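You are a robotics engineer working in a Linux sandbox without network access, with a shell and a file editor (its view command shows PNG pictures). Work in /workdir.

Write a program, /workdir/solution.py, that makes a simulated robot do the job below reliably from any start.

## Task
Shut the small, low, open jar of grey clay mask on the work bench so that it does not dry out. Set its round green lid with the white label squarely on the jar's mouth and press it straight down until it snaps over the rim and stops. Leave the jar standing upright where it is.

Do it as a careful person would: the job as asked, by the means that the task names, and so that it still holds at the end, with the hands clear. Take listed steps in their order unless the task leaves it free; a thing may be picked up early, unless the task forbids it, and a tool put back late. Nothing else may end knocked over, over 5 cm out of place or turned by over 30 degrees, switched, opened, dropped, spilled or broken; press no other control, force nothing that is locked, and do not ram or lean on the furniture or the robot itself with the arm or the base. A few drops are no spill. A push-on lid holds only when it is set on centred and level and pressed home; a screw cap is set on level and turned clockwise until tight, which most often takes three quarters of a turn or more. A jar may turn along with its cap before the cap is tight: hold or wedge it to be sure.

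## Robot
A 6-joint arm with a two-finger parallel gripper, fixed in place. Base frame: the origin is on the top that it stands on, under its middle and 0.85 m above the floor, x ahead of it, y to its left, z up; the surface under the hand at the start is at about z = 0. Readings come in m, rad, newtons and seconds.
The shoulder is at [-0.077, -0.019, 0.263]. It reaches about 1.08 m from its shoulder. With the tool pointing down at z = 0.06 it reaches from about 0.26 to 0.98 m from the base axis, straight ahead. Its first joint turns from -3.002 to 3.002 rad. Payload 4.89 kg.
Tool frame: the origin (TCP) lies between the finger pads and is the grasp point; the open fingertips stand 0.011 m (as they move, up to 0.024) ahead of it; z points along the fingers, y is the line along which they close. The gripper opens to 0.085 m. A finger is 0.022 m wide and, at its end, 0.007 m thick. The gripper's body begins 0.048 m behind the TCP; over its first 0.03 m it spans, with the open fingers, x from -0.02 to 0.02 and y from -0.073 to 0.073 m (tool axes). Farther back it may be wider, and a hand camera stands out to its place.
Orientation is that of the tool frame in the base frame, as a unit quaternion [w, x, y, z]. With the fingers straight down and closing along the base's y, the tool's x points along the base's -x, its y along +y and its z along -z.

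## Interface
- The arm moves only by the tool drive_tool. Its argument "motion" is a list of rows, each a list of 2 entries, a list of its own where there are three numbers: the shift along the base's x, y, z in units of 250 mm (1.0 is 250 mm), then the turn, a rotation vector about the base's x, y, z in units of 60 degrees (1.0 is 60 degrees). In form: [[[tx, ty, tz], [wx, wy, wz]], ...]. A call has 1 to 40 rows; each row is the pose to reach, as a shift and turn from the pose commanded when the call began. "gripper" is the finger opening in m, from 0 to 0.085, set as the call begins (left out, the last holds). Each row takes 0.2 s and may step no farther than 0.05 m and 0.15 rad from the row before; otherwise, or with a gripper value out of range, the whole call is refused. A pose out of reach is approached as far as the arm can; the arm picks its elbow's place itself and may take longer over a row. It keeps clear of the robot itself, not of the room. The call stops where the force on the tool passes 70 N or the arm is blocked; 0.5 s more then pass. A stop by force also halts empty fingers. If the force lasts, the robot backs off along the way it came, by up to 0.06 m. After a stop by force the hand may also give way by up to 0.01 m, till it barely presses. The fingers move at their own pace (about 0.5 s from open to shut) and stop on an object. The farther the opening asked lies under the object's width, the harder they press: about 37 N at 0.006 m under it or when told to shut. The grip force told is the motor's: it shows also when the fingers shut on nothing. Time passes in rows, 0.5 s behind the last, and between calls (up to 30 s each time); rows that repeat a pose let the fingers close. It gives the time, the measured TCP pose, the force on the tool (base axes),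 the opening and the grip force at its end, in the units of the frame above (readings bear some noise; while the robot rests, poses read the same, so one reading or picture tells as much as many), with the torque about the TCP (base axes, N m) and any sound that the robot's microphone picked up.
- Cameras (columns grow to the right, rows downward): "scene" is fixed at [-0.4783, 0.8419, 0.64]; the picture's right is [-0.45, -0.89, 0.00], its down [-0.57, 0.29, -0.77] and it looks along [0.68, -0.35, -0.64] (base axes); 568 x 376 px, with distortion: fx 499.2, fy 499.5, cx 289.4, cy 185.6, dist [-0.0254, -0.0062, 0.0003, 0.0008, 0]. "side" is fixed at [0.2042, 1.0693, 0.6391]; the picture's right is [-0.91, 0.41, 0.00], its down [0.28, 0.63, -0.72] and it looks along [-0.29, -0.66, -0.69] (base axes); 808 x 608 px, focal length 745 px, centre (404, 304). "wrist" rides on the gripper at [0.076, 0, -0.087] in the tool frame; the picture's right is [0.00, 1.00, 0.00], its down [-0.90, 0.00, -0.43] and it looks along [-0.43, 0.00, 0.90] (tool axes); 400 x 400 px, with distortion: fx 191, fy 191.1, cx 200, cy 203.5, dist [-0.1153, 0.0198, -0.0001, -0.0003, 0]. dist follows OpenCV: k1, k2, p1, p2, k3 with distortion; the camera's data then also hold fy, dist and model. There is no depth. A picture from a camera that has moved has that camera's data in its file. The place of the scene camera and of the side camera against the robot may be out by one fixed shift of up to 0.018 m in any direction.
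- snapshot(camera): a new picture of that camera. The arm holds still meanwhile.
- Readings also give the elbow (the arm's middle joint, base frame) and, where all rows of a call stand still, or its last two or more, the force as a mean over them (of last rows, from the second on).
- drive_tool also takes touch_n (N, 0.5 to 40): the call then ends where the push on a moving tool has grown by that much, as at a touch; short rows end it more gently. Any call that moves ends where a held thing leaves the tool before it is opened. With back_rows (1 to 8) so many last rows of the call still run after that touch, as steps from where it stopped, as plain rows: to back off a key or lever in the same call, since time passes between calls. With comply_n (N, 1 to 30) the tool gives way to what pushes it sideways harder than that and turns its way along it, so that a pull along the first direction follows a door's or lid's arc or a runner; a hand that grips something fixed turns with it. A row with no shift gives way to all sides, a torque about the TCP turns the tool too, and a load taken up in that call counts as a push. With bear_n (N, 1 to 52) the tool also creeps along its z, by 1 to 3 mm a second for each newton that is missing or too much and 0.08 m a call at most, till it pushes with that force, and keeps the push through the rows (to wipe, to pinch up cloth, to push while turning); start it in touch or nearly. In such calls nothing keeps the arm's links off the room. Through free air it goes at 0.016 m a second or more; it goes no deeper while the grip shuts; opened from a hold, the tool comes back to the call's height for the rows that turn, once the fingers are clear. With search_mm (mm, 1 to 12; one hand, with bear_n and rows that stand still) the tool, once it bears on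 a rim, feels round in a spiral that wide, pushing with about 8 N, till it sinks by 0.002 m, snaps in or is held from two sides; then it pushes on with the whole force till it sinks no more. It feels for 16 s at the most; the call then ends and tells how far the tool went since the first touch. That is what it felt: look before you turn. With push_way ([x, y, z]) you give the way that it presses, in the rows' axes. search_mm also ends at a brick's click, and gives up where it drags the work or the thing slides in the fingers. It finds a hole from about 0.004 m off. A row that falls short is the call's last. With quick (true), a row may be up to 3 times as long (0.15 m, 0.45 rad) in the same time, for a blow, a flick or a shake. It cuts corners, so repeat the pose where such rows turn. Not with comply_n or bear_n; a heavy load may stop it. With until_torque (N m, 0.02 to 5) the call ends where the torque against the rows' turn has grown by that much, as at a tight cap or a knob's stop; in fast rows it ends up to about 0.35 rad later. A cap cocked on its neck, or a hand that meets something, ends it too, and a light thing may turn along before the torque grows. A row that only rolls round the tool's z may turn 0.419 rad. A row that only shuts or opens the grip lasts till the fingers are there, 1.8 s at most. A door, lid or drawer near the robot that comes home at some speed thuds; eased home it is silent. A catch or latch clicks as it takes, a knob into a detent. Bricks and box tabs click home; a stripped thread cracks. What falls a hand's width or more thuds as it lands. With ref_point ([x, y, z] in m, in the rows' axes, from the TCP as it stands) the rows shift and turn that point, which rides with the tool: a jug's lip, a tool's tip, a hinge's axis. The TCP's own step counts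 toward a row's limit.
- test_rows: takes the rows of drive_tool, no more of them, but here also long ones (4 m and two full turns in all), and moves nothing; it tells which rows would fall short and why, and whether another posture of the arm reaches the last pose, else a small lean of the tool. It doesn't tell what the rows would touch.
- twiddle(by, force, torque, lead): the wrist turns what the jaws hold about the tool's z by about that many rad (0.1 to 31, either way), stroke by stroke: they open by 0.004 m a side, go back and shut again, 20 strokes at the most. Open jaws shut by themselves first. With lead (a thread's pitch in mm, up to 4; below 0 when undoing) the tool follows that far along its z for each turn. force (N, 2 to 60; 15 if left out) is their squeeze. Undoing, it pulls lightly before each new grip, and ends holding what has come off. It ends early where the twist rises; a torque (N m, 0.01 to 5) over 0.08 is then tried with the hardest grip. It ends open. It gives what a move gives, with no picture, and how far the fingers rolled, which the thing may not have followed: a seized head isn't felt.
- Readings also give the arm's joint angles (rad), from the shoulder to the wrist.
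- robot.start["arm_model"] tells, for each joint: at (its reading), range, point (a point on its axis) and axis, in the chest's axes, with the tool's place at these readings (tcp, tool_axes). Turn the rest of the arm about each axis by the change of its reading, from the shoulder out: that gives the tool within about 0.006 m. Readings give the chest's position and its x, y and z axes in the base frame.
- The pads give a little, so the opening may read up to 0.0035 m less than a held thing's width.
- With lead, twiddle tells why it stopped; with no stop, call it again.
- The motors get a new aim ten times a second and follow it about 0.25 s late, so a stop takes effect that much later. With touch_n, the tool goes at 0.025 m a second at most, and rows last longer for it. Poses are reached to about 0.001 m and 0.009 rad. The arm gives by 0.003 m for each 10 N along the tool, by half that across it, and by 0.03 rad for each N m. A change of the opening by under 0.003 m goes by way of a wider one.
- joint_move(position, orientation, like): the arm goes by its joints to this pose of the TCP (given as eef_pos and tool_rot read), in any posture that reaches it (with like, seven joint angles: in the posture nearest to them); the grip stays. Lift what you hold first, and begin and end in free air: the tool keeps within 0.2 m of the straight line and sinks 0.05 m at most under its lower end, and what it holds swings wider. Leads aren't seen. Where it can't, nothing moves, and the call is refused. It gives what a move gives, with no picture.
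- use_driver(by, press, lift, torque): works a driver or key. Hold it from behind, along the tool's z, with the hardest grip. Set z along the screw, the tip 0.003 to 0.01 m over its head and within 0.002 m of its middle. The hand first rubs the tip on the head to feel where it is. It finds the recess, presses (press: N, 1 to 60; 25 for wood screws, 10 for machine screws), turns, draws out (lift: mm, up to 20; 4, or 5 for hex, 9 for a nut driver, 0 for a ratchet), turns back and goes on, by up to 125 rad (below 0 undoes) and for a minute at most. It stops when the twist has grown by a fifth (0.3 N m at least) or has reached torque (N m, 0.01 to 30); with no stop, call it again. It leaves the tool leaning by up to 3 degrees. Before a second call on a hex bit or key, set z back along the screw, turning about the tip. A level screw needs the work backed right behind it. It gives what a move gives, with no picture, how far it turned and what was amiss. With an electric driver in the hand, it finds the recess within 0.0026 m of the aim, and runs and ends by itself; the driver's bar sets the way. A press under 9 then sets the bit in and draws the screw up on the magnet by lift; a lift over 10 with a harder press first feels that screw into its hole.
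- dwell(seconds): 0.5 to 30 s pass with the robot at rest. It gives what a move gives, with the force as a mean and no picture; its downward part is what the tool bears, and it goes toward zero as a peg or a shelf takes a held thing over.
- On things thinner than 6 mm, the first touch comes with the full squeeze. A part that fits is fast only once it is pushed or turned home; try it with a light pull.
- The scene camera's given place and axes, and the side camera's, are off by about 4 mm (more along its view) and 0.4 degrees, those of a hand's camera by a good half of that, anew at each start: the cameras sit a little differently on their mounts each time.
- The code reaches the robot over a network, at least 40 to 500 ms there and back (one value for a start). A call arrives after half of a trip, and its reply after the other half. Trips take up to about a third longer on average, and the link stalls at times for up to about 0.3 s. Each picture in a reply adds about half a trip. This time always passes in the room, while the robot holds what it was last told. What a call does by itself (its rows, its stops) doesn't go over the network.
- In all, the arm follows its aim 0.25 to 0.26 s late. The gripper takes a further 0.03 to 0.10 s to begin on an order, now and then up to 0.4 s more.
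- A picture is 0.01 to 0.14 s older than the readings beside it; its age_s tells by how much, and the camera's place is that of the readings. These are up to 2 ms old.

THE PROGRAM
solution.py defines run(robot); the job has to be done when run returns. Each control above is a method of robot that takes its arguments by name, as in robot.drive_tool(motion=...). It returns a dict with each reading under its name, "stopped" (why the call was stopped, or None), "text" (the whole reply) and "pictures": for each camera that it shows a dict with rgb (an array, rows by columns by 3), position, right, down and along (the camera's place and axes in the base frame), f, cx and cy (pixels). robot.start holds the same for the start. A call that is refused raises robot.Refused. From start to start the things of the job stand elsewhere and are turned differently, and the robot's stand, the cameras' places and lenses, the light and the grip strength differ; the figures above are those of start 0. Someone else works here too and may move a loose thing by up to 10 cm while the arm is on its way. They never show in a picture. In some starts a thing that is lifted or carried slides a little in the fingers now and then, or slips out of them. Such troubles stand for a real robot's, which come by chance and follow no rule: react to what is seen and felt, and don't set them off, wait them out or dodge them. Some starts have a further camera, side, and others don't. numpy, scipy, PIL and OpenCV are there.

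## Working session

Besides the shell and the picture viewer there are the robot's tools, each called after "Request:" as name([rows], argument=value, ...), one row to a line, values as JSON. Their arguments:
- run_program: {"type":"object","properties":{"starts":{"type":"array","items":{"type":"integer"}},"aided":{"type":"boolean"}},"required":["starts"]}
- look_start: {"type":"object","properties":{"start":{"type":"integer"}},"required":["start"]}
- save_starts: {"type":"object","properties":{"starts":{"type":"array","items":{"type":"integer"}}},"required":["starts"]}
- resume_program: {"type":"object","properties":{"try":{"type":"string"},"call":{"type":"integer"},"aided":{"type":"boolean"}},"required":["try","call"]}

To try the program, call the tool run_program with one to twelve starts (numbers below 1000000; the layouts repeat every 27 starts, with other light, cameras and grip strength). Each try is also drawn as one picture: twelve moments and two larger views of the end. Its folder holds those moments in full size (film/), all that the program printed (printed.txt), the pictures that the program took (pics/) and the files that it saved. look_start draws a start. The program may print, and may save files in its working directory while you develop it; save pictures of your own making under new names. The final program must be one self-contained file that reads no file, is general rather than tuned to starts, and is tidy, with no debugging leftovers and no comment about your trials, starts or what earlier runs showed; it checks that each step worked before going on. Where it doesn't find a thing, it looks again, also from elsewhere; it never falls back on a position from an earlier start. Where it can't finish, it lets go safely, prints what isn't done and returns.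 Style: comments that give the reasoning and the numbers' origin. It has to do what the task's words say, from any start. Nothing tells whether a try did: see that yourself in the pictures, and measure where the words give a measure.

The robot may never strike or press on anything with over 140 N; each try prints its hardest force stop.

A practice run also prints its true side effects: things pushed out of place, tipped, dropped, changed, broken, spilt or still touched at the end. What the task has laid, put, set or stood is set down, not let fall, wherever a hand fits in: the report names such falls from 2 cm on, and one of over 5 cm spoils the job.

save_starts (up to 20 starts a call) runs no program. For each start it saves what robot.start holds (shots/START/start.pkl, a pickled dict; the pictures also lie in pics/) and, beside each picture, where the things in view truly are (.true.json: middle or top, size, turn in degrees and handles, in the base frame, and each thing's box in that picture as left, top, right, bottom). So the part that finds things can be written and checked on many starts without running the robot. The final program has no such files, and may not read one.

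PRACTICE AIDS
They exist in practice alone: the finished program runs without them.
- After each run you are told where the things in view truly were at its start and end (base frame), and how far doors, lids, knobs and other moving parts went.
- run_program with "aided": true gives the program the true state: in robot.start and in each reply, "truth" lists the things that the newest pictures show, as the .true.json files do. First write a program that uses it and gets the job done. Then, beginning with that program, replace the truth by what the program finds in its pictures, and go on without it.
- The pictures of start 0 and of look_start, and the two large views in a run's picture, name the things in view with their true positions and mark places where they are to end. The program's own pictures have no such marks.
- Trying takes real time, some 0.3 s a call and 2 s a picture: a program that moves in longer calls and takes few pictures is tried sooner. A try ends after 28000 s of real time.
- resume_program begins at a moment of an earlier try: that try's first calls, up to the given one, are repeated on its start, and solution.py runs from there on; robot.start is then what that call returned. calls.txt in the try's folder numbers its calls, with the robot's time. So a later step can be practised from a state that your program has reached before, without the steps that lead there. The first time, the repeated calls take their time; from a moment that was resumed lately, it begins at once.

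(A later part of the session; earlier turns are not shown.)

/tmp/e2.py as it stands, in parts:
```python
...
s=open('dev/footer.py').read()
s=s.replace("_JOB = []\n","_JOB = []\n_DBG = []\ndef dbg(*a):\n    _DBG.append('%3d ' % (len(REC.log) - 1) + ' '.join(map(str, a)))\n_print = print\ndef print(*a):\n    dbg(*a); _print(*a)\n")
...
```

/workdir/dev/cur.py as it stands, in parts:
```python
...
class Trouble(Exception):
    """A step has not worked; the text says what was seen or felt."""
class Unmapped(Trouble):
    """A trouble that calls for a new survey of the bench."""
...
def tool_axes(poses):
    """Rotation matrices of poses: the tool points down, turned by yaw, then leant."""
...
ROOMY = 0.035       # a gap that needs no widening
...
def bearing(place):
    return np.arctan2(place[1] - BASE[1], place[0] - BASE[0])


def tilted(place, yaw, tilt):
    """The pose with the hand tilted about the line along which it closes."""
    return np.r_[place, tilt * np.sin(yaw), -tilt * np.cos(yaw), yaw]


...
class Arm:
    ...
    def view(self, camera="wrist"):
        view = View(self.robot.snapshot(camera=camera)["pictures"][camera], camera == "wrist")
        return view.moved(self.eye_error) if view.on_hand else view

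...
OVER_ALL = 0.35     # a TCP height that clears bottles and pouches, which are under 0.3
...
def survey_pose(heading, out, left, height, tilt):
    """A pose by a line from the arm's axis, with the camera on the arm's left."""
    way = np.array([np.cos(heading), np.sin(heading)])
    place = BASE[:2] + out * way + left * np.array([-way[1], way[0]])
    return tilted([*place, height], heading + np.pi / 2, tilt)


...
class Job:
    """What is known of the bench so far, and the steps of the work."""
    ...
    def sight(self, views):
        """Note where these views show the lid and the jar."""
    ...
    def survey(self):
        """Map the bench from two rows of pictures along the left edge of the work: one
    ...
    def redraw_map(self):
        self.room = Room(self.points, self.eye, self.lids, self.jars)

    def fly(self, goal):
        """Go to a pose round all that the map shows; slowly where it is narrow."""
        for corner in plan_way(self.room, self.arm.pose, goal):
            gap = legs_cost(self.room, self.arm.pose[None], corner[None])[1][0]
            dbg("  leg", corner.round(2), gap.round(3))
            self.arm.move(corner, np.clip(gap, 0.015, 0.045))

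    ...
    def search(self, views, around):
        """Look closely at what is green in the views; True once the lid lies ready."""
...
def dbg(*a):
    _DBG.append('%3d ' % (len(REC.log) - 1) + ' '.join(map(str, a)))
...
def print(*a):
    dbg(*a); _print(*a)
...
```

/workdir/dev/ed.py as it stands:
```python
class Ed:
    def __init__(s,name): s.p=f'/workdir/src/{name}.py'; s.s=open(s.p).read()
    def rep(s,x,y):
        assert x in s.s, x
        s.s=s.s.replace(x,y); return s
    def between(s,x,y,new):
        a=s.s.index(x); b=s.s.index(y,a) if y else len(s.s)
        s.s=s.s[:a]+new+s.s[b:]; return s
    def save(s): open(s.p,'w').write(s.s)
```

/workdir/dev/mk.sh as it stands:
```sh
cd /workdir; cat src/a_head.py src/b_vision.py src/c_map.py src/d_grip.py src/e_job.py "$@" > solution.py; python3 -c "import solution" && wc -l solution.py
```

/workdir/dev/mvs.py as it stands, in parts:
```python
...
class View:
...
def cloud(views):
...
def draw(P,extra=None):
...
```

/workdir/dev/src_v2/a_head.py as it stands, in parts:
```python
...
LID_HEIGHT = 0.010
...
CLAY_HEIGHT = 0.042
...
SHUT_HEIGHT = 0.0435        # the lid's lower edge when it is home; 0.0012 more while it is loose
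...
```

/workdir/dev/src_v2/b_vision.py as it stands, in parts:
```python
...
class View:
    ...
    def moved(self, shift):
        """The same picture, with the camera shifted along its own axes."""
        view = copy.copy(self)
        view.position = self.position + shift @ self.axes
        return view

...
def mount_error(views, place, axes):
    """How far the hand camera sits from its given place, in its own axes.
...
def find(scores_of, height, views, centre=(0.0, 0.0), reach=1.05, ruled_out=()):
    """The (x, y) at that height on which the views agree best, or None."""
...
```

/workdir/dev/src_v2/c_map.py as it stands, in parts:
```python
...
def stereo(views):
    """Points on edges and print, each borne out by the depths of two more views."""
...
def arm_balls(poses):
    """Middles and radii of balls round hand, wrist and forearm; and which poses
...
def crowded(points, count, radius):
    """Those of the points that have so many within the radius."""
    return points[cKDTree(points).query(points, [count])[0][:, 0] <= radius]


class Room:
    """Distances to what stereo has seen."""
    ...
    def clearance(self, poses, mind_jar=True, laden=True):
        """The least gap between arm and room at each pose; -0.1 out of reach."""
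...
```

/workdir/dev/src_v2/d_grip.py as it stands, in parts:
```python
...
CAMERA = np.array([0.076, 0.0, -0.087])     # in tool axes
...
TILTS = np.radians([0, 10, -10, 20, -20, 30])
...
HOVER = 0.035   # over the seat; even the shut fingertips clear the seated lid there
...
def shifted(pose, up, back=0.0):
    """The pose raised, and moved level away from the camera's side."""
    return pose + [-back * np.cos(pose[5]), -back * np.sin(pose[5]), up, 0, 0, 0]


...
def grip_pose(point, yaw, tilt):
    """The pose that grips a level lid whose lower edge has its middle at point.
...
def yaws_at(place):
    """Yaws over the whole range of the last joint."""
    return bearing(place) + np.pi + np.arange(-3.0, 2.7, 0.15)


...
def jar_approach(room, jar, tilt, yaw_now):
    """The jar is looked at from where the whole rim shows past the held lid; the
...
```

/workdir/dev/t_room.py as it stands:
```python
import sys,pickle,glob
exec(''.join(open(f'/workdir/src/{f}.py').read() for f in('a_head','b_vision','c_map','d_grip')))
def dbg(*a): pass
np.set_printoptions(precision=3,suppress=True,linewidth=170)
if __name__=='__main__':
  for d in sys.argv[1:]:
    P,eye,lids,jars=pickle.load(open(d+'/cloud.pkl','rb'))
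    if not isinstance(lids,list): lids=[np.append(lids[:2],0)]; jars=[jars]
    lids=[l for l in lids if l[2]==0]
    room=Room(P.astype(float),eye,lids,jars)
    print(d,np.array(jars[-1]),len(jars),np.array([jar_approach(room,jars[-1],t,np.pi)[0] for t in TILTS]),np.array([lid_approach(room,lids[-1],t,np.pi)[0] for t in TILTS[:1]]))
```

Request:
run_program(starts=[8103,8110], aided=true)

```text
start 8103: the program ran to its end; ended at 132 s after 86 calls; force stops 0; side effects: none; picture: runs/036_start8103/film.png
truly, at the start (base frame, m): clay mask jar middle [0.109, 0.501, 0.025], turned 65.0 degrees; spray nozzle middle [0.24, 0.752, 0.27], turned to 90.0 degrees (shut 0.0, open 90.0); trigger middle [0.24, 0.766, 0.238], turned to -0.0 degrees (shut 0.0, open 19.0); spray head middle [0.24, 0.799, 0.149], turned -90.0 degrees; open refill pouch middle [0.25, 0.57, 0.126], turned 82.0 degrees; spray bottle middle [0.24, 0.8, 0.119], turned -90.0 degrees; measuring jug middle [0.29, 0.38, 0.073], turned -120.0 degrees; lid middle [0.02, 0.82, 0.005], turned -90.0 degrees; vial cap middle [0.42, 0.662, 0.054], turned -90.0 degrees; oil vial middle [0.42, 0.662, 0.029], turned -90.0 degrees
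truly, at the end (base frame, m): clay mask jar middle [0.11, 0.503, 0.025], turned 65.0 degrees; lid middle [0.11, 0.503, 0.048], turned -96.0 degrees; open refill pouch middle [0.25, 0.57, 0.126], turned 82.0 degrees; measuring jug middle [0.29, 0.38, 0.073], turned -120.0 degrees; spray nozzle middle [0.24, 0.752, 0.27], turned to 90.0 degrees (shut 0.0, open 90.0); trigger middle [0.24, 0.766, 0.238], turned to -0.0 degrees (shut 0.0, open 19.0); spray head middle [0.24, 0.799, 0.149], turned -90.0 degrees; spray bottle middle [0.24, 0.8, 0.119], turned -90.0 degrees; vial cap middle [0.42, 0.662, 0.054], turned -90.0 degrees; oil vial middle [0.42, 0.662, 0.029], turned -90.0 degrees; plastic tumbler middle [0.47, 0.52, 0.046], turned -90.0 degrees
truly, parts that move: spray nozzle turns from 0 (shut) to 90 (open) degrees: 90 at the start, 90 to 90 on the way, 90 at the end; trigger turns from 0 (shut) to 19 (open) degrees: -0 at the start, -0 to -0 on the way, -0 at the end; shower gel bottle flip lid turns from 0 (shut) to 150 (open) degrees: -0 at the start, -0 to -0 on the way, -0 at the end; junior shampoo bottle flip lid turns from 0 (shut) to 150 (open) degrees: -0 at the start, -0 to -0 on the way, -0 at the end
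The jar is shut.

start 8110: the program ran to its end; ended at 136 s after 77 calls; force stops 0; side effects: none; picture: runs/036_start8110/film.png
truly, at the start (base frame, m): clay mask jar middle [0.379, 0.522, 0.025], turned 78.0 degrees; lid middle [0.02, 0.77, 0.005], turned -90.0 degrees; spray nozzle middle [0.24, 0.702, 0.27], turned to 90.0 degrees (shut 0.0, open 90.0)
truly, at the end (base frame, m): clay mask jar middle [0.381, 0.523, 0.025], turned 78.0 degrees; lid middle [0.381, 0.523, 0.048], turned -90.0 degrees; open refill pouch middle [0.25, 0.52, 0.126], turned 82.0 degrees; plastic tumbler middle [0.47, 0.47, 0.046], turned -90.0 degrees; measuring jug middle [0.29, 0.33, 0.073], turned -120.0 degrees; vial cap middle [0.557, 0.65, 0.054], turned -90.0 degrees; oil vial middle [0.557, 0.65, 0.029], turned -90.0 degrees; trigger middle [0.24, 0.717, 0.238], turned to -0.0 degrees (shut 0.0, open 19.0); spray nozzle middle [0.24, 0.702, 0.27], turned to 90.0 degrees (shut 0.0, open 90.0); spray bottle middle [0.24, 0.75, 0.119], turned -90.0 degrees; spray head middle [0.24, 0.75, 0.149], turned -90.0 degrees; funnel middle [0.4, 0.87, 0.063], turned -90.0 degrees; middle bench drawer middle [0.071, 0.58, -0.138], slid to 0.0 (shut 0.0, open 0.34)
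truly, parts that move: spray nozzle turns from 0 (shut) to 90 (open) degrees: 90 at the start, 90 to 90 on the way, 90 at the end; trigger turns from 0 (shut) to 19 (open) degrees: -0 at the start, -0 to -0 on the way, -0 at the end; shower gel bottle flip lid turns from 0 (shut) to 150 (open) degrees: -0 at the start, -0 to -0 on the way, -0 at the end; junior shampoo bottle flip lid turns from 0 (shut) to 150 (open) degrees: -0 at the start, -0 to -0 on the way, -0 at the end; middle bench drawer slides from 0 (shut) to 340 (open) mm: 0 at the start, 0 to 0 on the way, 0 at the end; left bench drawer slides from 0 (shut) to 340 (open) mm: 0 at the start, 0 to 0 on the way, 0 at the end; soap dispenser pump slides from 0 (shut) to 13 (open) mm: -0 at the start, -0 to -0 on the way, -0 at the end
The jar is shut.
```

```bash
cd /workdir && cp dev/final_v2.py solution.py; cat runs/036_start8103/dbg.txt; echo; cat runs/036_start8110/dbg.txt; cat dev/t_room2.py | head -60
```

```text
 30   mount [ 1.8  1.7 -2.5]
 34   tilt 0.0 [0.016 0.818 0.016 0.    0.    2.066]
 34   leg [0.02 0.82 0.12 0.   0.   2.07] 0.072
 45   bench 0.0000 lid z 0.0003 0.0716
 45   held [-0.3  0.  16.2] [-0.1  0.3]
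 46   leg [ 0.13  0.46  0.12  0.   -0.01  2.07] 0.034
 47   leg [0.14 0.44 0.09 0.   0.   2.07] 0.024
 49   held [-0.4  0.2 16.4] [0.1 0.4]
 49   rim r 32.0 n 120
 52   held [-0.3  0.5 16.5] [-0.1  0.3]
 57   touch True [-0.3 -0.3 48.4]
 58   lever [23.7 -6.3] [-0.4  0.1 48. ] [-1.9, -2.5, 10.7]
 59   leg [ 0.11  0.49  0.11 -0.   -0.    2.08] 0.023
 60   leg [ 0.14  0.45  0.11 -0.    0.01  2.09] 0.034
 61   leg [0.14 0.44 0.09 0.   0.   2.07] 0.024
 63   held [-0.3  0.3 16.3] [0.  0.3]
 63   rim r 31.9 n 119
 66   held [-0.3  0.3 16.2] [-0.1  0.5]
 71   touch True [ 0.9 -0.2 47.6]
 72   lever [-3.4  5.5] [ 1.9  0.7 43.9] [-0.6, -0.9, 10.0]
 73    # 73 snap None
 73   push [ 1.9  0.9 43.1] True
 81   top 0.052 [-3.4, -4.6, 29.3] True
 85   lid [ 1.9  1.7 43.4]
 86 The jar is shut.

 30   mount [ 1.   0.6 -0.8]
 34   tilt 0.0 [0.018 0.767 0.016 0.    0.    5.517]
 34   leg [0.02 0.77 0.12 0.   0.   5.52] 0.072
 45   bench 0.0000 lid z -0.0007 0.072
 45   held [-0.4  0.4 16.4] [ 0.5 -0.6]
 46   leg [ 0.07  0.82  0.12 -0.03 -0.08  5.76] 0.034
 47   leg [ 0.13  0.87  0.13 -0.05 -0.09  6.02] 0.035
 48   leg [ 0.23  0.91  0.13  0.04 -0.07  6.21] 0.034
 49   leg [ 0.28  0.89  0.13  0.02 -0.04  6.25] 0.033
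 50   leg [ 0.33  0.83  0.12  0.04 -0.    6.16] 0.034
 51   leg [ 0.36  0.75  0.1   0.06 -0.02  5.96] 0.034
 52   leg [0.36 0.58 0.11 0.   0.01 5.61] 0.034
 53   leg [0.34 0.57 0.09 0.   0.   5.51] 0.019
 55   held [-0.2  0.1 15.6] [ 0.5 -0.6]
 55   rim r 31.9 n 115
 58   held [-0.4  0.2 15.9] [ 0.5 -0.5]
 63   touch True [-0.4  0.1 45.1]
 64    # 64 snap None
 64   push [ 0.4  1.  43.8] True
 72   top 0.052 [-5.1, -3.3, 27.2] True
 76   lid [ 1.6  1.1 44.3]
 77 The jar is shut.
import sys; sys.path.insert(0,'/workdir/dev')
from t_room import *
from mvs import draw
ims=[]
for d in sys.argv[1:]:
    P,eye,lids,jars=pickle.load(open(d+'/cloud.pkl','rb')); P=P.astype(float)
    lids=[l for l in lids if l[2]==0]
    room=Room(P,eye,lids,jars)
    Q=P[P[:,2]>0.018]; Q=Q[cKDTree(Q).query_ball_point(Q,0.01,return_length=True)>=15]
    ims.append(draw(Q)[150:650])
    for jar in (jars[-1],np.array([0.379,0.522])):
      for t in TILTS:
        best=[]
        for yaw in yaws_at(jar):
            low=grip_pose(np.append(jar,SHUT_HEIGHT),yaw,t)
            way=np.linspace(low,shifted(low,HOVER),5)
            g=room.clearance(way,mind_jar=False); k=g.argmin()
            balls,radii,_=arm_balls(way[k:k+1]); cells=((balls[0]-room.corner)/room.VOXEL).T
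            gg=ndimage.map_coordinates(room.distances,cells,order=1,mode='nearest')-radii
            best.append((g.min(),yaw,gg.argmin(),balls[0][gg.argmin()]))
        best.sort(key=lambda b:-b[0])
        print(d,jar,np.degrees(t).round(),[(round(b[0],4),round(b[1],2),int(b[2]),b[3]) for b in best[:2]])
cv2.imwrite('/workdir/dev/c.png',np.vstack(ims))
```

```bash
cd /workdir && ls runs/035_start8110/pics | head -80 | tr '\n' ' '; echo; cat runs/035_start8110/pics/$(ls runs/035_start8110/pics | grep wrist.json | sed -n 3p); echo; cat dev/t_room.py; grep -n "def draw" -A16 dev/mvs.py
```

```text
000_scene.json 000_scene.png 000_side.json 000_side.png 000_wrist.json 000_wrist.png 005_wrist.json 005_wrist.png 007_wrist.json 007_wrist.png 009_wrist.json 009_wrist.png 012_wrist.json 012_wrist.png 014_wrist.json 014_wrist.png 016_wrist.json 016_wrist.png 019_wrist.json 019_wrist.png 021_wrist.json 021_wrist.png 024_wrist.json 024_wrist.png 026_wrist.json 026_wrist.png 028_wrist.json 028_wrist.png 031_wrist.json 031_wrist.png 033_wrist.json 033_wrist.png 035_wrist.json 035_wrist.png 038_scene.json 038_scene.png 039_wrist.json 039_wrist.png 040_side.json 040_side.png 046_wrist.json 046_wrist.png 049_wrist.json 049_wrist.png 051_wrist.json 051_wrist.png 054_wrist.json 054_wrist.png 056_wrist.json 056_wrist.png 058_wrist.json 058_wrist.png 061_wrist.json 061_wrist.png 063_wrist.json 063_wrist.png 066_wrist.json 066_wrist.png 068_wrist.json 068_wrist.png 070_wrist.json 070_wrist.png 073_wrist.json 073_wrist.png 075_wrist.json 075_wrist.png 077_wrist.json 077_wrist.png 080_scene.json 080_scene.png 081_wrist.json 081_wrist.png 082_side.json 082_side.png 085_wrist.json 085_wrist.png 087_wrist.json 087_wrist.png 089_wrist.json 089_wrist.png 
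{"position": [-0.1114, 0.6902, 0.5115], "right": [-0.0559, 0.9984, -0.0009], "down": [0.7996, 0.0453, 0.5988], "along": [0.5978, 0.0328, -0.8009], "f": 191.0, "cx": 200.0, "cy": 203.5, "fy": 191.1, "dist": [-0.1153, 0.0198, -0.0001, -0.0003, 0], "model": "radial", "age_s": 0.068}
import sys,pickle,glob
exec(''.join(open(f'/workdir/src/{f}.py').read() for f in('a_head','b_vision','c_map','d_grip')))
def dbg(*a): pass
np.set_printoptions(precision=3,suppress=True,linewidth=170)
if __name__=='__main__':
  for d in sys.argv[1:]:
    P,eye,lids,jars=pickle.load(open(d+'/cloud.pkl','rb'))
    if not isinstance(lids,list): lids=[np.append(lids[:2],0)]; jars=[jars]
    lids=[l for l in lids if l[2]==0]
    room=Room(P.astype(float),eye,lids,jars)
    print(d,np.array(jars[-1]),len(jars),np.array([jar_approach(room,jars[-1],t,np.pi)[0] for t in TILTS]),np.array([lid_approach(room,lids[-1],t,np.pi)[0] for t in TILTS[:1]]))
65:def draw(P,extra=None):
66-    S=700
67-    top=np.zeros((int(1.1*S),int(0.95*S),3),np.uint8); side=np.zeros((int(0.75*S),int(0.95*S),3),np.uint8);fr=np.zeros((int(1.1*S),int(0.75*S),3),np.uint8)
68-    P=P[(P[:,2]>0.012)&(P[:,2]<0.74)&(P[:,0]>-0.25)&(P[:,0]<0.69)&(P[:,1]>0.1)&(P[:,1]<1.19)]; P=P[np.argsort(P[:,2])]
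69-    col=cv2.applyColorMap(np.clip(P[:,2]/0.55*255,0,255).astype(np.uint8)[:,None],cv2.COLORMAP_TURBO)[:,0]
70-    X=((P[:,0]+0.25)*S).astype(int);Y=((1.2-P[:,1])*S).astype(int);Z=((0.75-P[:,2])*S).astype(int)
71-    for g in np.arange(0,1.2,0.1):
72-        k=int(g*S)
73-        top[k:k+1]=50; top[:,k+35:k+36]=50; side[:,k+35:k+36]=50; side[k+35:k+36]=50; fr[k:k+1]=50; fr[:,k+35:k+36]=50
74-    top[Y,X]=col; side[Z,X]=col; m=P[:,0]<0.4; fr[Y[m],Z[m]]=col[m]
75-    side=np.vstack([side,np.zeros((top.shape[0]-side.shape[0],side.shape[1],3),np.uint8)])
76-    return np.hstack([top,side,fr])
77-if __name__=='__main__':
78-    L=pickle.load(open(sys.argv[1]+'/log.pkl','rb'))
79-    Ps=[]
80-    for tag in('down','right'):
81-        vs=[View(r['pictures']['wrist']) for r in L[1:] if r.get('tag')==tag]
```

```bash
cd /workdir && cat > dev/t_replay.py <<'E'
import sys,json,glob; sys.path.insert(0,'/workdir/dev')
from t_room import *
from mvs import draw
def load(p):
    j=json.load(open(p)); j['rgb']=cv2.imread(p[:-5]+'.png')[...,::-1].copy(); return View(j,'wrist' in p)
d=sys.argv[1]
W=sorted(glob.glob(d+'/pics/*_wrist.json'))
ims=[]
for first in map(int,sys.argv[2:]):
    vs=[load(p) for p in W[first:first+14]]
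    v=vs[-1]
    cam=np.array([[0,1,0],[-0.9,0,-0.43],[-0.43,0,0.9]]); cam/=np.linalg.norm(cam,axis=1,keepdims=True)
    axes=v.axes.T@cam; place=v.position-axes@CAMERA
    err=mount_error(vs,place,axes); print('mount',err*1000)
    vs=[x.moved(err) for x in vs]
    P=np.concatenate([stereo(vs[:7]),stereo(vs[7:])]); eye=np.mean([x.position for x in vs[7:]],0)
    lid=np.append(find(lid_scores,LID_HEIGHT,vs),0); jar=find(jar_scores,CLAY_HEIGHT,vs); print('lid',lid,'jar',jar)
    pickle.dump((P,eye,[lid],[jar]),open(f'/workdir/dev/replay{first}.pkl','wb'))
    Q=P[P[:,2]>0.018]; Q=crowded(Q,15,0.01); ims.append(draw(Q)[150:650])
    for j in (jar,np.array([0.379,0.522])):
      if j is None: continue
      room=Room(P,eye,[lid],[j])
      print(j,[round(jar_approach(room,j,t,np.pi)[0],4) for t in TILTS])
      for t in TILTS[:3]:
        best=[]
        for yaw in yaws_at(j):
            low=grip_pose(np.append(j,SHUT_HEIGHT),yaw,t)
            way=np.linspace(low,shifted(low,HOVER),5)
            g=room.clearance(way,mind_jar=False); k=g.argmin()
            balls,radii,_=arm_balls(way[k:k+1]); cells=((balls[0]-room.corner)/room.VOXEL).T
            gg=ndimage.map_coordinates(room.distances,cells,order=1,mode='nearest')-radii
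            best.append((g.min(),yaw,gg.argmin(),balls[0][gg.argmin()]))
        best.sort(key=lambda b:-b[0])
        print('  ',np.degrees(t).round(),[(round(b[0],4),round(b[1],2),int(b[2]),b[3]) for b in best[:2]])
cv2.imwrite('/workdir/dev/c.png',np.vstack(ims))
E
python3 dev/t_replay.py runs/035_start8110 1 16 2>&1 | sed 's/np.float64//g'
```

```text
mount [ 1.33  1.61 -1.33]
lid [0.019 0.768 0.   ] jar None
[0.379 0.522] [(0.0044), (0.0096), -inf, (0.0089), -inf, (0.0093)]
   0.0 [((0.0121), (2.81), 0, array([0.394, 0.504, 0.048])), ((0.0119), (5.96), 3, array([0.394, 0.504, 0.048]))]
   10.0 [((0.0111), (4.91), 2, array([0.395, 0.503, 0.053])), ((0.0085), (5.06), 2, array([0.398, 0.506, 0.053]))]
   -10.0 [((0.0113), (1.76), 1, array([0.395, 0.503, 0.053])), ((0.0086), (1.91), 1, array([0.397, 0.506, 0.053]))]
mount [ 1.33  1.89 -1.61]
lid [0.019 0.768 0.   ] jar None
[0.379 0.522] [(0.0145), (0.0163), (0.0152), (0.0154), (0.0087), (0.0164)]
   0.0 [((0.0209), (2.36), 32, array([0.289, 0.429, 0.302])), ((0.0209), (5.51), 32, array([0.289, 0.429, 0.302]))]
   10.0 [((0.0198), (2.21), 15, array([0.407, 0.527, 0.13 ])), ((0.0187), (2.36), 42, array([0.354, 0.272, 0.432]))]
   -10.0 [((0.0173), (1.76), 1, array([0.395, 0.503, 0.053])), ((0.0166), (5.21), 9, array([0.407, 0.523, 0.13 ]))]
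```

```bash
cd /workdir && cat > dev/t_jarsee.py <<'E'
import sys,json,glob,re; sys.path.insert(0,'/workdir/dev')
from t_room import *
def load(p):
    j=json.load(open(p)); j['rgb']=cv2.imread(p[:-5]+'.png')[...,::-1].copy(); return View(j,'wrist' in p)
TRUE={1:(0.339,0.807),9:(0.371,0.641),10:(0.379,0.522)}
for d in sys.argv[1:]:
    n=int(d.split('start')[-1])%27
    if n not in TRUE: continue
    A=sorted(glob.glob(d+'/pics/*.json')); A=[a for a in A if 'true' not in a]
    W=[a for a in A if 'wrist' in a]
    if len(W)<16: continue
    last=int(W[15].split('/')[-1][:3])+1
    use=[a for a in A if int(a.split('/')[-1][:3])<=last]
    out=[]
    for a in use:
        j=find(jar_scores,CLAY_HEIGHT,[load(a)])
        if j is not None: out.append((a.split('/')[-1][:-5],((j-TRUE[n])*1000).round().astype(int).tolist()))
    j=find(jar_scores,CLAY_HEIGHT,[load(a) for a in use if not a.split('/')[-1].startswith('000')])
    print(d,n,None if j is None else ((j-TRUE[n])*1000).round(),out,flush=True)
E
python3 dev/t_jarsee.py runs/02[2-5]_* runs/03[4-6]_* 2>&1
```

```text
runs/022_start2008 10 [-5.  1.] [('000_scene', [-4, 1]), ('000_wrist', [3, 11]), ('040_scene', [-5, 1])]
runs/022_start3006 9 [-4. -0.] [('000_scene', [-3, -15]), ('000_side', [12, -4]), ('005_wrist', [-8, 1]), ('009_wrist', [-5, -2]), ('011_wrist', [-6, -2]), ('025_wrist', [-3, 2]), ('027_wrist', [-3, 0]), ('030_wrist', [-4, 1]), ('032_wrist', [-3, 1]), ('034_wrist', [-3, 1]), ('037_scene', [-3, -15]), ('038_wrist', [-6, -2]), ('039_side', [12, -5])]
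runs/022_start3007 10 [-1. 17.] [('000_side', [-1, 17]), ('000_wrist', [-2, 8]), ('041_side', [-1, 17])]
runs/024_start5023 1 [ 3. -5.] [('000_side', [10, -11]), ('011_wrist', [1, -5]), ('013_wrist', [1, -6]), ('025_wrist', [4, -4]), ('027_wrist', [4, -4]), ('030_wrist', [5, -5]), ('032_wrist', [4, -5]), ('034_wrist', [5, -5]), ('037_wrist', [4, -5]), ('039_scene', [25, 15]), ('040_wrist', [-1, -6]), ('041_side', [10, -11])]
runs/024_start5031 9 [-5. -1.] [('000_scene', [33, -2]), ('000_side', [-1, -10]), ('000_wrist', [-3, 1]), ('005_wrist', [-5, -3]), ('007_wrist', [-4, -2]), ('009_wrist', [-4, -3]), ('012_wrist', [-6, -2]), ('026_wrist', [-5, 1]), ('028_wrist', [-4, 0]), ('031_wrist', [-5, 0]), ('033_wrist', [-6, 2]), ('035_wrist', [-6, 1]), ('039_wrist', [-3, -2]), ('040_side', [-3, -11])]
runs/024_start5032 10 [-3.  4.] [('000_side', [-2, 3]), ('000_wrist', [-1, 4]), ('043_side', [-3, 4])]
runs/025_start6003 9 [0. 3.] [('000_scene', [14, -7]), ('000_side', [8, -14]), ('000_wrist', [-2, -1]), ('009_wrist', [-1, 5]), ('011_wrist', [-4, 3]), ('013_wrist', [-3, 1]), ('016_wrist', [-5, 4]), ('027_wrist', [2, 4]), ('030_wrist', [3, 2]), ('032_wrist', [3, 2]), ('034_wrist', [3, 3]), ('037_wrist', [3, 3]), ('041_side', [7, -14])]
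runs/025_start6004 10 [  7. -22.] [('000_scene', [6, -22]), ('000_side', [-3, 15]), ('038_scene', [7, -22]), ('040_side', [-2, 15])]
runs/025_start6030 9 [ 0. -1.] [('000_scene', [24, 11]), ('000_side', [10, -18]), ('000_wrist', [-2, 1]), ('006_wrist', [2, -3]), ('009_wrist', [0, -2]), ('011_wrist', [1, -1]), ('013_wrist', [-1, -1]), ('016_wrist', [-1, 1]), ('027_wrist', [0, 1]), ('030_wrist', [1, -2]), ('032_wrist', [1, -2]), ('034_wrist', [0, -1]), ('037_wrist', [0, -1]), ('039_scene', [23, 11]), ('040_wrist', [1, 1]), ('041_side', [9, -18])]
runs/025_start6031 10 [-1. -2.] [('000_scene', [-1, -4]), ('000_side', [-2, 1]), ('037_scene', [-1, -4]), ('039_side', [-1, 0])]
runs/025_start7002 9 [ 0. -2.] [('000_scene', [13, -5]), ('000_side', [-1, -13]), ('000_wrist', [2, 0]), ('006_wrist', [-1, -5]), ('011_wrist', [0, -4]), ('013_wrist', [0, -2]), ('015_wrist', [1, -2]), ('027_wrist', [1, 1]), ('029_wrist', [1, 0]), ('031_wrist', [1, -1]), ('034_wrist', [0, -1]), ('036_wrist', [-1, -1]), ('039_scene', [12, -11]), ('040_wrist', [0, -5]), ('041_side', [-4, -12])]
runs/025_start7003 10 [  6. -13.] [('000_scene', [5, -13]), ('037_scene', [6, -13])]
runs/034_start6030 9 [ 0. -1.] [('000_scene', [25, 11]), ('000_side', [10, -18]), ('000_wrist', [-2, 1]), ('006_wrist', [2, -2]), ('009_wrist', [1, -2]), ('013_wrist', [-1, -2]), ('027_wrist', [0, 1]), ('030_wrist', [0, -1]), ('032_wrist', [1, -1]), ('034_wrist', [0, -1]), ('037_wrist', [1, -1]), ('039_scene', [23, 11]), ('040_wrist', [1, 1]), ('041_side', [9, -18])]
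runs/034_start7003 10 [  6. -14.] [('000_scene', [5, -13]), ('037_scene', [6, -14])]
runs/035_start8101 1 [ 3. -5.] [('000_scene', [-10, 7]), ('000_side', [11, 2]), ('009_wrist', [-4, -7]), ('012_wrist', [-3, -7]), ('024_wrist', [5, -5]), ('026_wrist', [4, -5]), ('028_wrist', [5, -4]), ('031_wrist', [5, -5]), ('033_wrist', [5, -5]), ('035_wrist', [5, -5]), ('038_scene', [-10, 7])]
runs/035_start8109 9 [ 1. -4.] [('000_scene', [21, 5]), ('000_side', [5, -16]), ('009_wrist', [1, -4]), ('011_wrist', [0, -4]), ('013_wrist', [0, -5]), ('016_wrist', [0, -3]), ('027_wrist', [2, -3]), ('030_wrist', [3, -3]), ('032_wrist', [1, -4]), ('034_wrist', [2, -5]), ('037_wrist', [2, -4]), ('039_scene', [20, 4]), ('040_wrist', [-1, -3]), ('041_side', [4, -16])]
runs/035_start8110 10 [6. 0.] [('000_scene', [5, 1]), ('038_scene', [6, 0])]
runs/036_start8110 10 [7. 1.] [('000_scene', [5, 1]), ('038_scene', [7, 1])]
```

View /workdir/dev/c.png

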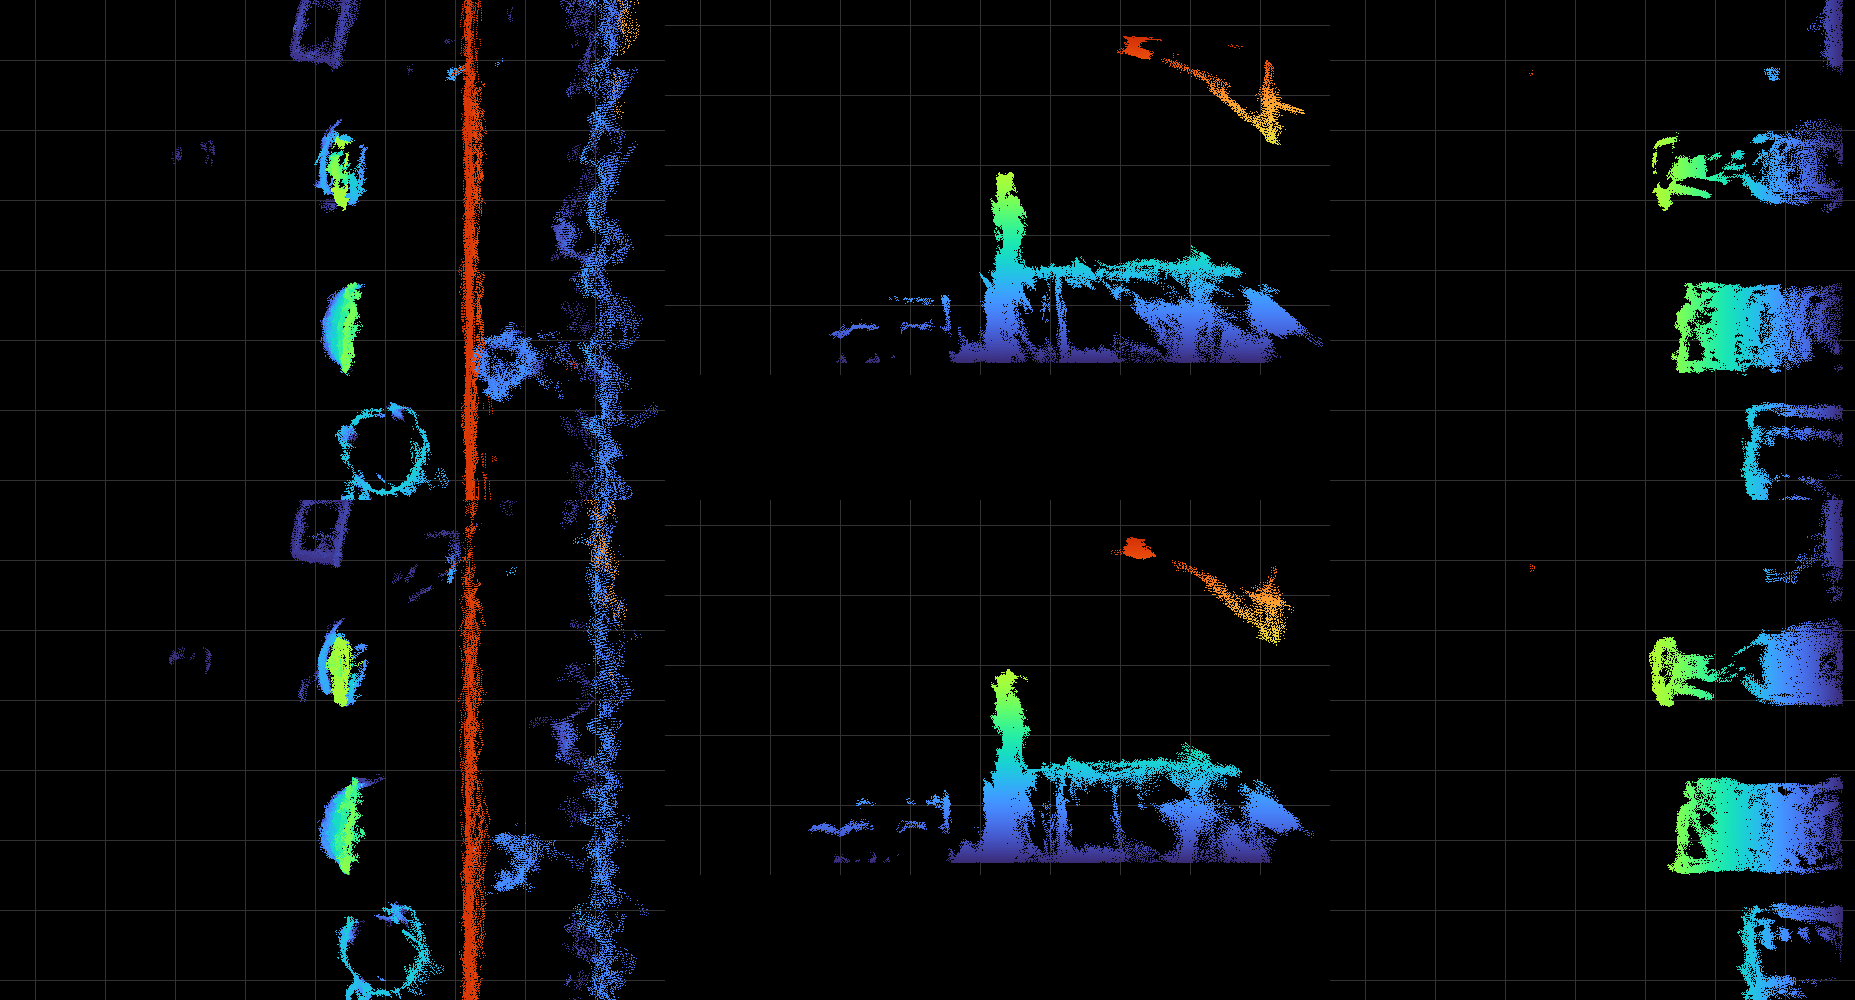

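```bash
cd /workdir && python3 - <<'E'
import cv2,numpy as np
d='runs/035_start8110/pics/'
ims=[cv2.imread(d+f'{n:03d}_wrist.png') for n in (5,12,19,21,28,39)]
cv2.imwrite('dev/w.png',np.vstack([np.hstack(ims[:3]),np.hstack(ims[3:])]))
E
```

```text
(no output)
```

View /workdir/dev/w.png

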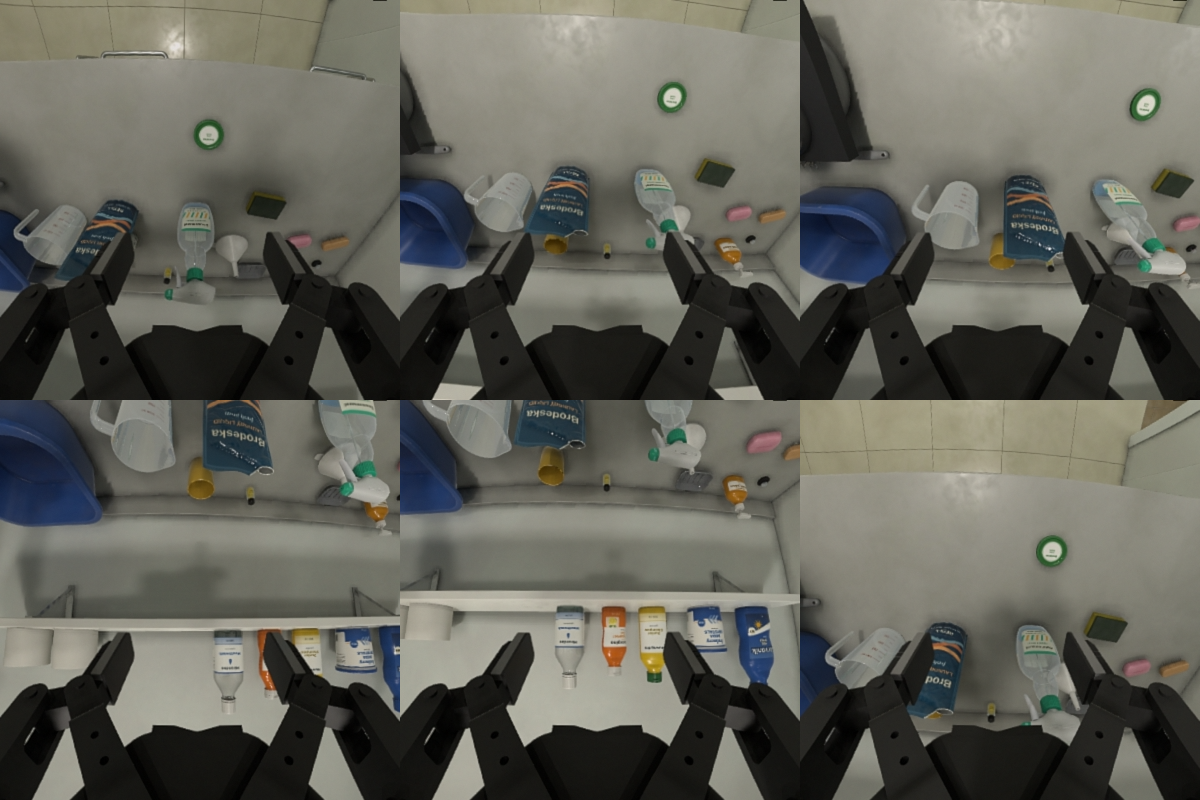

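```bash
cd /workdir && python3 - <<'E'
import sys; sys.path.insert(0,'dev')
from ed import Ed
e=Ed('e_job')
e.rep('''def lying_lid(view):''','''def overhead_track(room, place, yaw_now):
    """A zigzag of poses with the camera as nearly over the place as there is room; or none."""
    zigzag = 0.03 * np.array([(0, 0, 0), (1, 1, 1), (1, -1, 0), (-1, -1, 1), (-1, 1, 0)])
    choices = []
    for yaw in yaws_at(place)[::2]:
        for beside in 0.04 * np.mgrid[-3:4, -3:4].reshape(2, -1).T:
            middle = shifted(tilted([*place + beside, OVER_ALL], yaw, 0.0), 0.0, CAMERA[0])
            track = middle + np.pad(zigzag, [(0, 0), (0, 3)])
            if room.clearance(track).min() > ROOMY:
                choices.append((np.linalg.norm(beside) + 0.02 * abs(yaw - yaw_now), track))
    return min(choices, key=lambda choice: choice[0], default=(0, []))[1]


def lying_lid(view):''')
e.rep('''        self.sight(views)
        if self.jar_lost:
            raise Unmapped("the jar is nowhere to be seen")
        self.redraw_map()
        self.needs_survey = False
        return views
''','''        self.sight(views)
        # Tall things may hide the jar from these rows, and with it what stands round it.
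        if self.jar_lost:
            turn = 0.25 * (1 + self.surveys % 3)
            views += self.look_down_on(survey_pose(heading - turn, 0.6, 0.0, 0.0, 0.0)[:2])
        elif find(jar_scores, CLAY_HEIGHT, rows[0] + rows[1], self.jars[-1], 0.1) is None:
            views += self.look_down_on(self.jars[-1])
        if self.jar_lost:
            raise Unmapped("the jar is nowhere to be seen")
        del self.jars[:-1]
        self.redraw_map()
        self.needs_survey = False
        return views

    def look_down_on(self, place):
        """Add to the survey from over a place where the jar may stand; give the new views."""
        self.room = Room(self.points, self.eye, self.lids, [place])
        views = []
        for pose in overhead_track(self.room, place, self.arm.pose[5]):
            self.fly(pose)
            views.append(self.arm.view())
        if views:
            self.points = np.concatenate([self.points, stereo(views)])
            self.sight(views)
        dbg("  overhead", np.round(place, 3), len(views), np.round(self.jars[-2:], 3).tolist())
        return views
''')
e.rep('''                or self.search(self.survey(), around)):
            raise Trouble("the lid is nowhere to be seen")''','''                or self.search(self.survey(), around)):
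            raise Trouble("the lid is not to be seen anywhere that the hand has room")''')
e.save()
E
cat > dev/blind.py <<'E'
_sight = Job.sight
def _sight2(s, views):
    n, lost = len(s.jars), s.jar_lost
    _sight(s, views)
    if not any(x.name == 'look_down_on' for x in traceback.extract_stack()):
        del s.jars[n:]; s.jar_lost = lost
Job.sight = _sight2
E
sh dev/mk.sh dev/footer.py; cp solution.py dev/cur.py; python3 - <<'E'
import sys,pickle,time,glob; sys.path.insert(0,'/workdir/dev')
import numpy as np
from cur import *
np.set_printoptions(precision=3,suppress=True,linewidth=170)
for f in ['/workdir/dev/replay1.pkl','/workdir/dev/replay16.pkl']+sorted(glob.glob('/workdir/runs/03[46]*/cloud.pkl')):
    P,eye,lids,jars=pickle.load(open(f,'rb')); lids=[l for l in lids if l[2]==0][:1]
    h=bearing(lids[0])
    for place in [np.array([0.379,0.522]) if jars[-1] is None else jars[-1]]+[survey_pose(h-t,0.6,0,0,0)[:2] for t in (0.5,0.75)]:
        room=Room(P.astype(float),eye,lids,[place]); t=time.time()
        tr=overhead_track(room,place,h+np.pi/2)
        print(f.split('/')[-2:],place, tr[0] if len(tr) else None, 'cam off', (tr[0][:3]+tool_axes(tr[0])@CAMERA)[:2]-place if len(tr) else None,'%.1fs'%(time.time()-t))
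E
```

```text
1444 solution.pyTraceback (most recent call last):
  File "<stdin>", line 11, in <module>
  File "/workdir/dev/cur.py", line 1428, in print
    dbg(*a); _print(*a)
    ~~~^^^^
  File "/workdir/dev/cur.py", line 1425, in dbg
    _DBG.append('%3d ' % (len(REC.log) - 1) + ' '.join(map(str, a)))
                              ^^^
NameError: name 'REC' is not defined
```

```bash
cd /workdir && cat > dev/t_over.py <<'E'
import sys,pickle,time,glob
exec(''.join(open(f'/workdir/src/{f}.py').read() for f in('a_head','b_vision','c_map','d_grip','e_job')))
def dbg(*a): pass
np.set_printoptions(precision=3,suppress=True,linewidth=170)
for f in ['/workdir/dev/replay1.pkl','/workdir/dev/replay16.pkl']+sorted(glob.glob('/workdir/runs/03[46]*/cloud.pkl')):
    P,eye,lids,jars=pickle.load(open(f,'rb')); lids=[l for l in lids if l[2]==0][:1]
    h=bearing(lids[0])
    for place in [np.array([0.379,0.522]) if jars[-1] is None else jars[-1]]+[survey_pose(h-t,0.6,0,0,0)[:2] for t in (0.5,0.75)]:
        room=Room(P.astype(float),eye,lids,[place]); t=time.time()
        tr=overhead_track(room,place,h+np.pi/2)
        print(f.split('/')[-2],place, tr[0] if len(tr) else None, 'cam off', (tr[0][:3]+tool_axes(tr[0])@CAMERA)[:2]-place if len(tr) else None,'%.1fs'%(time.time()-t))
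E
python3 dev/t_over.py
```

```text
dev [0.379 0.522] [0.226 0.501 0.35  0.    0.    6.564] cam off [-0.08  0.  ] 0.2s
dev [0.319 0.541] [0.213 0.579 0.35  0.    0.    5.766] cam off [-0.04  0.  ] 0.2s
dev [0.445 0.46 ] None cam off None 0.2s
dev [0.379 0.522] [0.226 0.501 0.35  0.    0.    6.564] cam off [-0.08  0.  ] 0.2s
dev [0.319 0.541] [0.205 0.558 0.35  0.    0.    6.066] cam off [-0.04  0.  ] 0.2s
dev [0.445 0.46 ] None cam off None 0.2s
034_start5021 [0.157 0.588] [0.216 0.54  0.35  0.    0.    2.449] cam off [0. 0.] 0.2s
034_start5021 [0.319 0.541] [0.205 0.557 0.35  0.    0.    6.065] cam off [-0.04  0.  ] 0.2s
034_start5021 [0.445 0.46 ] None cam off None 0.2s
034_start5026 [-0.009  0.555] [0.066 0.57  0.35  0.    0.    3.336] cam off [0. 0.] 0.2s
034_start5026 [0.322 0.54 ] [0.176 0.578 0.35  0.    0.    5.761] cam off [-0.08  0.  ] 0.2s
034_start5026 [0.447 0.458] None cam off None 0.2s
034_start5027 [0.047 0.501] [0.123 0.509 0.35  0.    0.    3.238] cam off [0. 0.] 0.2s
034_start5027 [0.321 0.54 ] [0.215 0.578 0.35  0.    0.    5.763] cam off [-0.04  0.  ] 0.2s
034_start5027 [0.446 0.459] None cam off None 0.2s
034_start5029 [0.753 0.051] [ 0.741 -0.024  0.35   0.     0.     1.416] cam off [0. 0.] 0.2s
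034_start5029 [ 0.573 -0.312] [ 0.503 -0.242  0.35   0.     0.    -0.405] cam off [0.   0.04] 0.2s
034_start5029 [ 0.479 -0.429] [ 0.557 -0.233  0.35   0.     0.     4.745] cam off [0.08 0.12] 0.2s
034_start6030 [0.371 0.641] [0.185 0.679 0.35  0.    0.    5.761] cam off [-0.12  0.  ] 0.2s
034_start6030 [0.323 0.539] [0.209 0.556 0.35  0.    0.    6.058] cam off [-0.04  0.  ] 0.2s
034_start6030 [0.449 0.457] None cam off None 0.2s
034_start7003 [0.386 0.51 ] [0.194 0.535 0.35  0.    0.    5.944] cam off [-0.12  0.  ] 0.2s
034_start7003 [0.319 0.541] [0.203 0.535 0.35  0.    0.    6.367] cam off [-0.04  0.  ] 0.2s
034_start7003 [0.445 0.461] None cam off None 0.2s
036_start8103 [0.109 0.501] [0.184 0.5   0.35  0.    0.    3.116] cam off [0. 0.] 0.2s
036_start8103 [0.319 0.541] [0.213 0.579 0.35  0.    0.    5.766] cam off [-0.04  0.  ] 0.2s
036_start8103 [0.445 0.46 ] None cam off None 0.2s
036_start8110 [0.379 0.523] [0.223 0.524 0.35  0.    0.    6.264] cam off [-0.08  0.  ] 0.2s
036_start8110 [0.318 0.542] [0.212 0.579 0.35  0.    0.    5.768] cam off [-0.04  0.  ] 0.2s
036_start8110 [0.444 0.461] None cam off None 0.2s
```

```bash
cd /workdir && python3 - <<'E'
import sys; sys.path.insert(0,'dev')
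from ed import Ed
e=Ed('e_job')
e.between('def overhead_track','def lying_lid','''def overhead_track(room, place, yaw_now):
    """A zigzag of poses with the camera as nearly over the place as there is room; or none."""
    zigzag = 0.03 * np.array([(0, 0, 0), (1, 1, 1), (1, -1, 0), (-1, -1, 1), (-1, 1, 0)])
    choices = []
    for yaw in yaws_at(place)[::2]:
        over = tilted([*place, OVER_ALL], yaw, 0.0)
        # From the camera to the place, in tool axes; the picture ends at x = 0.15.
        for x, y in 0.04 * np.mgrid[-5:4, -5:6].reshape(2, -1).T:
            shifts = zigzag - tool_axes(over) @ [CAMERA[0] + x, y, 0]
            track = over + np.pad(shifts, [(0, 0), (0, 3)])
            if room.clearance(track).min() > ROOMY:
                choices.append((np.hypot(x, y) + 0.02 * abs(yaw - yaw_now), track))
    return min(choices, key=lambda choice: choice[0], default=(0, []))[1]


''')
e.save()
E
python3 dev/t_over.py; sh dev/mk.sh dev/footer.py
```

```text
dev [0.379 0.522] [0.218 0.533 0.35  0.    0.    5.964] cam off [-0.089 -0.013] 0.4s
dev [0.319 0.541] [0.246 0.443 0.35  0.    0.    1.266] cam off [-0.05  -0.026] 0.4s
dev [0.445 0.46 ] [0.234 0.477 0.35  0.    0.    5.816] cam off [-0.143 -0.017] 0.4s
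dev [0.379 0.522] [0.218 0.533 0.35  0.    0.    5.964] cam off [-0.089 -0.013] 0.4s
dev [0.319 0.541] [0.206 0.566 0.35  0.    0.    6.066] cam off [-0.039  0.009] 0.4s
dev [0.445 0.46 ] [0.22  0.51  0.35  0.    0.    5.516] cam off [-0.17  -0.003] 0.4s
034_start5021 [0.157 0.588] [0.216 0.54  0.35  0.    0.    2.449] cam off [0. 0.] 0.4s
034_start5021 [0.319 0.541] [0.206 0.566 0.35  0.    0.    6.065] cam off [-0.039  0.009] 0.4s
034_start5021 [0.445 0.46 ] [0.251 0.425 0.35  0.    0.    5.515] cam off [-0.14  -0.087] 0.4s
034_start5026 [-0.009  0.555] [0.066 0.57  0.35  0.    0.    3.336] cam off [0. 0.] 0.5s
034_start5026 [0.322 0.54 ] [0.17  0.574 0.35  0.    0.    6.061] cam off [-0.078  0.018] 0.4s
034_start5026 [0.447 0.458] None cam off None 0.4s
034_start5027 [0.047 0.501] [0.123 0.509 0.35  0.    0.    3.238] cam off [0. 0.] 0.4s
034_start5027 [0.321 0.54 ] [0.208 0.566 0.35  0.    0.    6.063] cam off [-0.039  0.009] 0.4s
034_start5027 [0.446 0.459] [0.222 0.509 0.35  0.    0.    5.513] cam off [-0.17  -0.003] 0.4s
034_start5029 [0.753 0.051] [ 0.741 -0.024  0.35   0.     0.     1.416] cam off [0. 0.] 0.4s
034_start5029 [ 0.573 -0.312] [ 0.518 -0.245  0.35   0.     0.    -0.405] cam off [0.016 0.037] 0.4s
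034_start5029 [ 0.479 -0.429] [ 0.551 -0.242  0.35   0.     0.     4.145] cam off [0.031 0.123] 0.4s
034_start6030 [0.371 0.641] [0.196 0.649 0.35  0.    0.    5.761] cam off [-0.109 -0.029] 0.4s
034_start6030 [0.323 0.539] [0.21  0.565 0.35  0.    0.    6.058] cam off [-0.039  0.009] 0.4s
034_start6030 [0.449 0.457] [0.225 0.509 0.35  0.    0.    5.508] cam off [-0.17  -0.002] 0.4s
034_start7003 [0.386 0.51 ] [0.212 0.486 0.35  0.    0.    5.944] cam off [-0.102 -0.049] 0.4s
034_start7003 [0.319 0.541] [0.203 0.532 0.35  0.    0.    6.367] cam off [-0.04  -0.003] 0.4s
034_start7003 [0.445 0.461] [0.215 0.442 0.35  0.    0.    5.817] cam off [-0.161 -0.053] 0.4s
036_start8103 [0.109 0.501] [0.184 0.5   0.35  0.    0.    3.116] cam off [0. 0.] 0.4s
036_start8103 [0.319 0.541] [0.246 0.443 0.35  0.    0.    1.266] cam off [-0.05  -0.026] 0.4s
036_start8103 [0.445 0.46 ] [0.234 0.477 0.35  0.    0.    5.816] cam off [-0.143 -0.017] 0.4s
036_start8110 [0.379 0.523] [0.223 0.525 0.35  0.    0.    6.264] cam off [-0.08   0.002] 0.4s
036_start8110 [0.318 0.542] [0.245 0.443 0.35  0.    0.    1.268] cam off [-0.05  -0.026] 0.4s
036_start8110 [0.444 0.461] [0.233 0.478 0.35  0.    0.    5.818] cam off [-0.143 -0.018] 0.4s
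1446 solution.py
```

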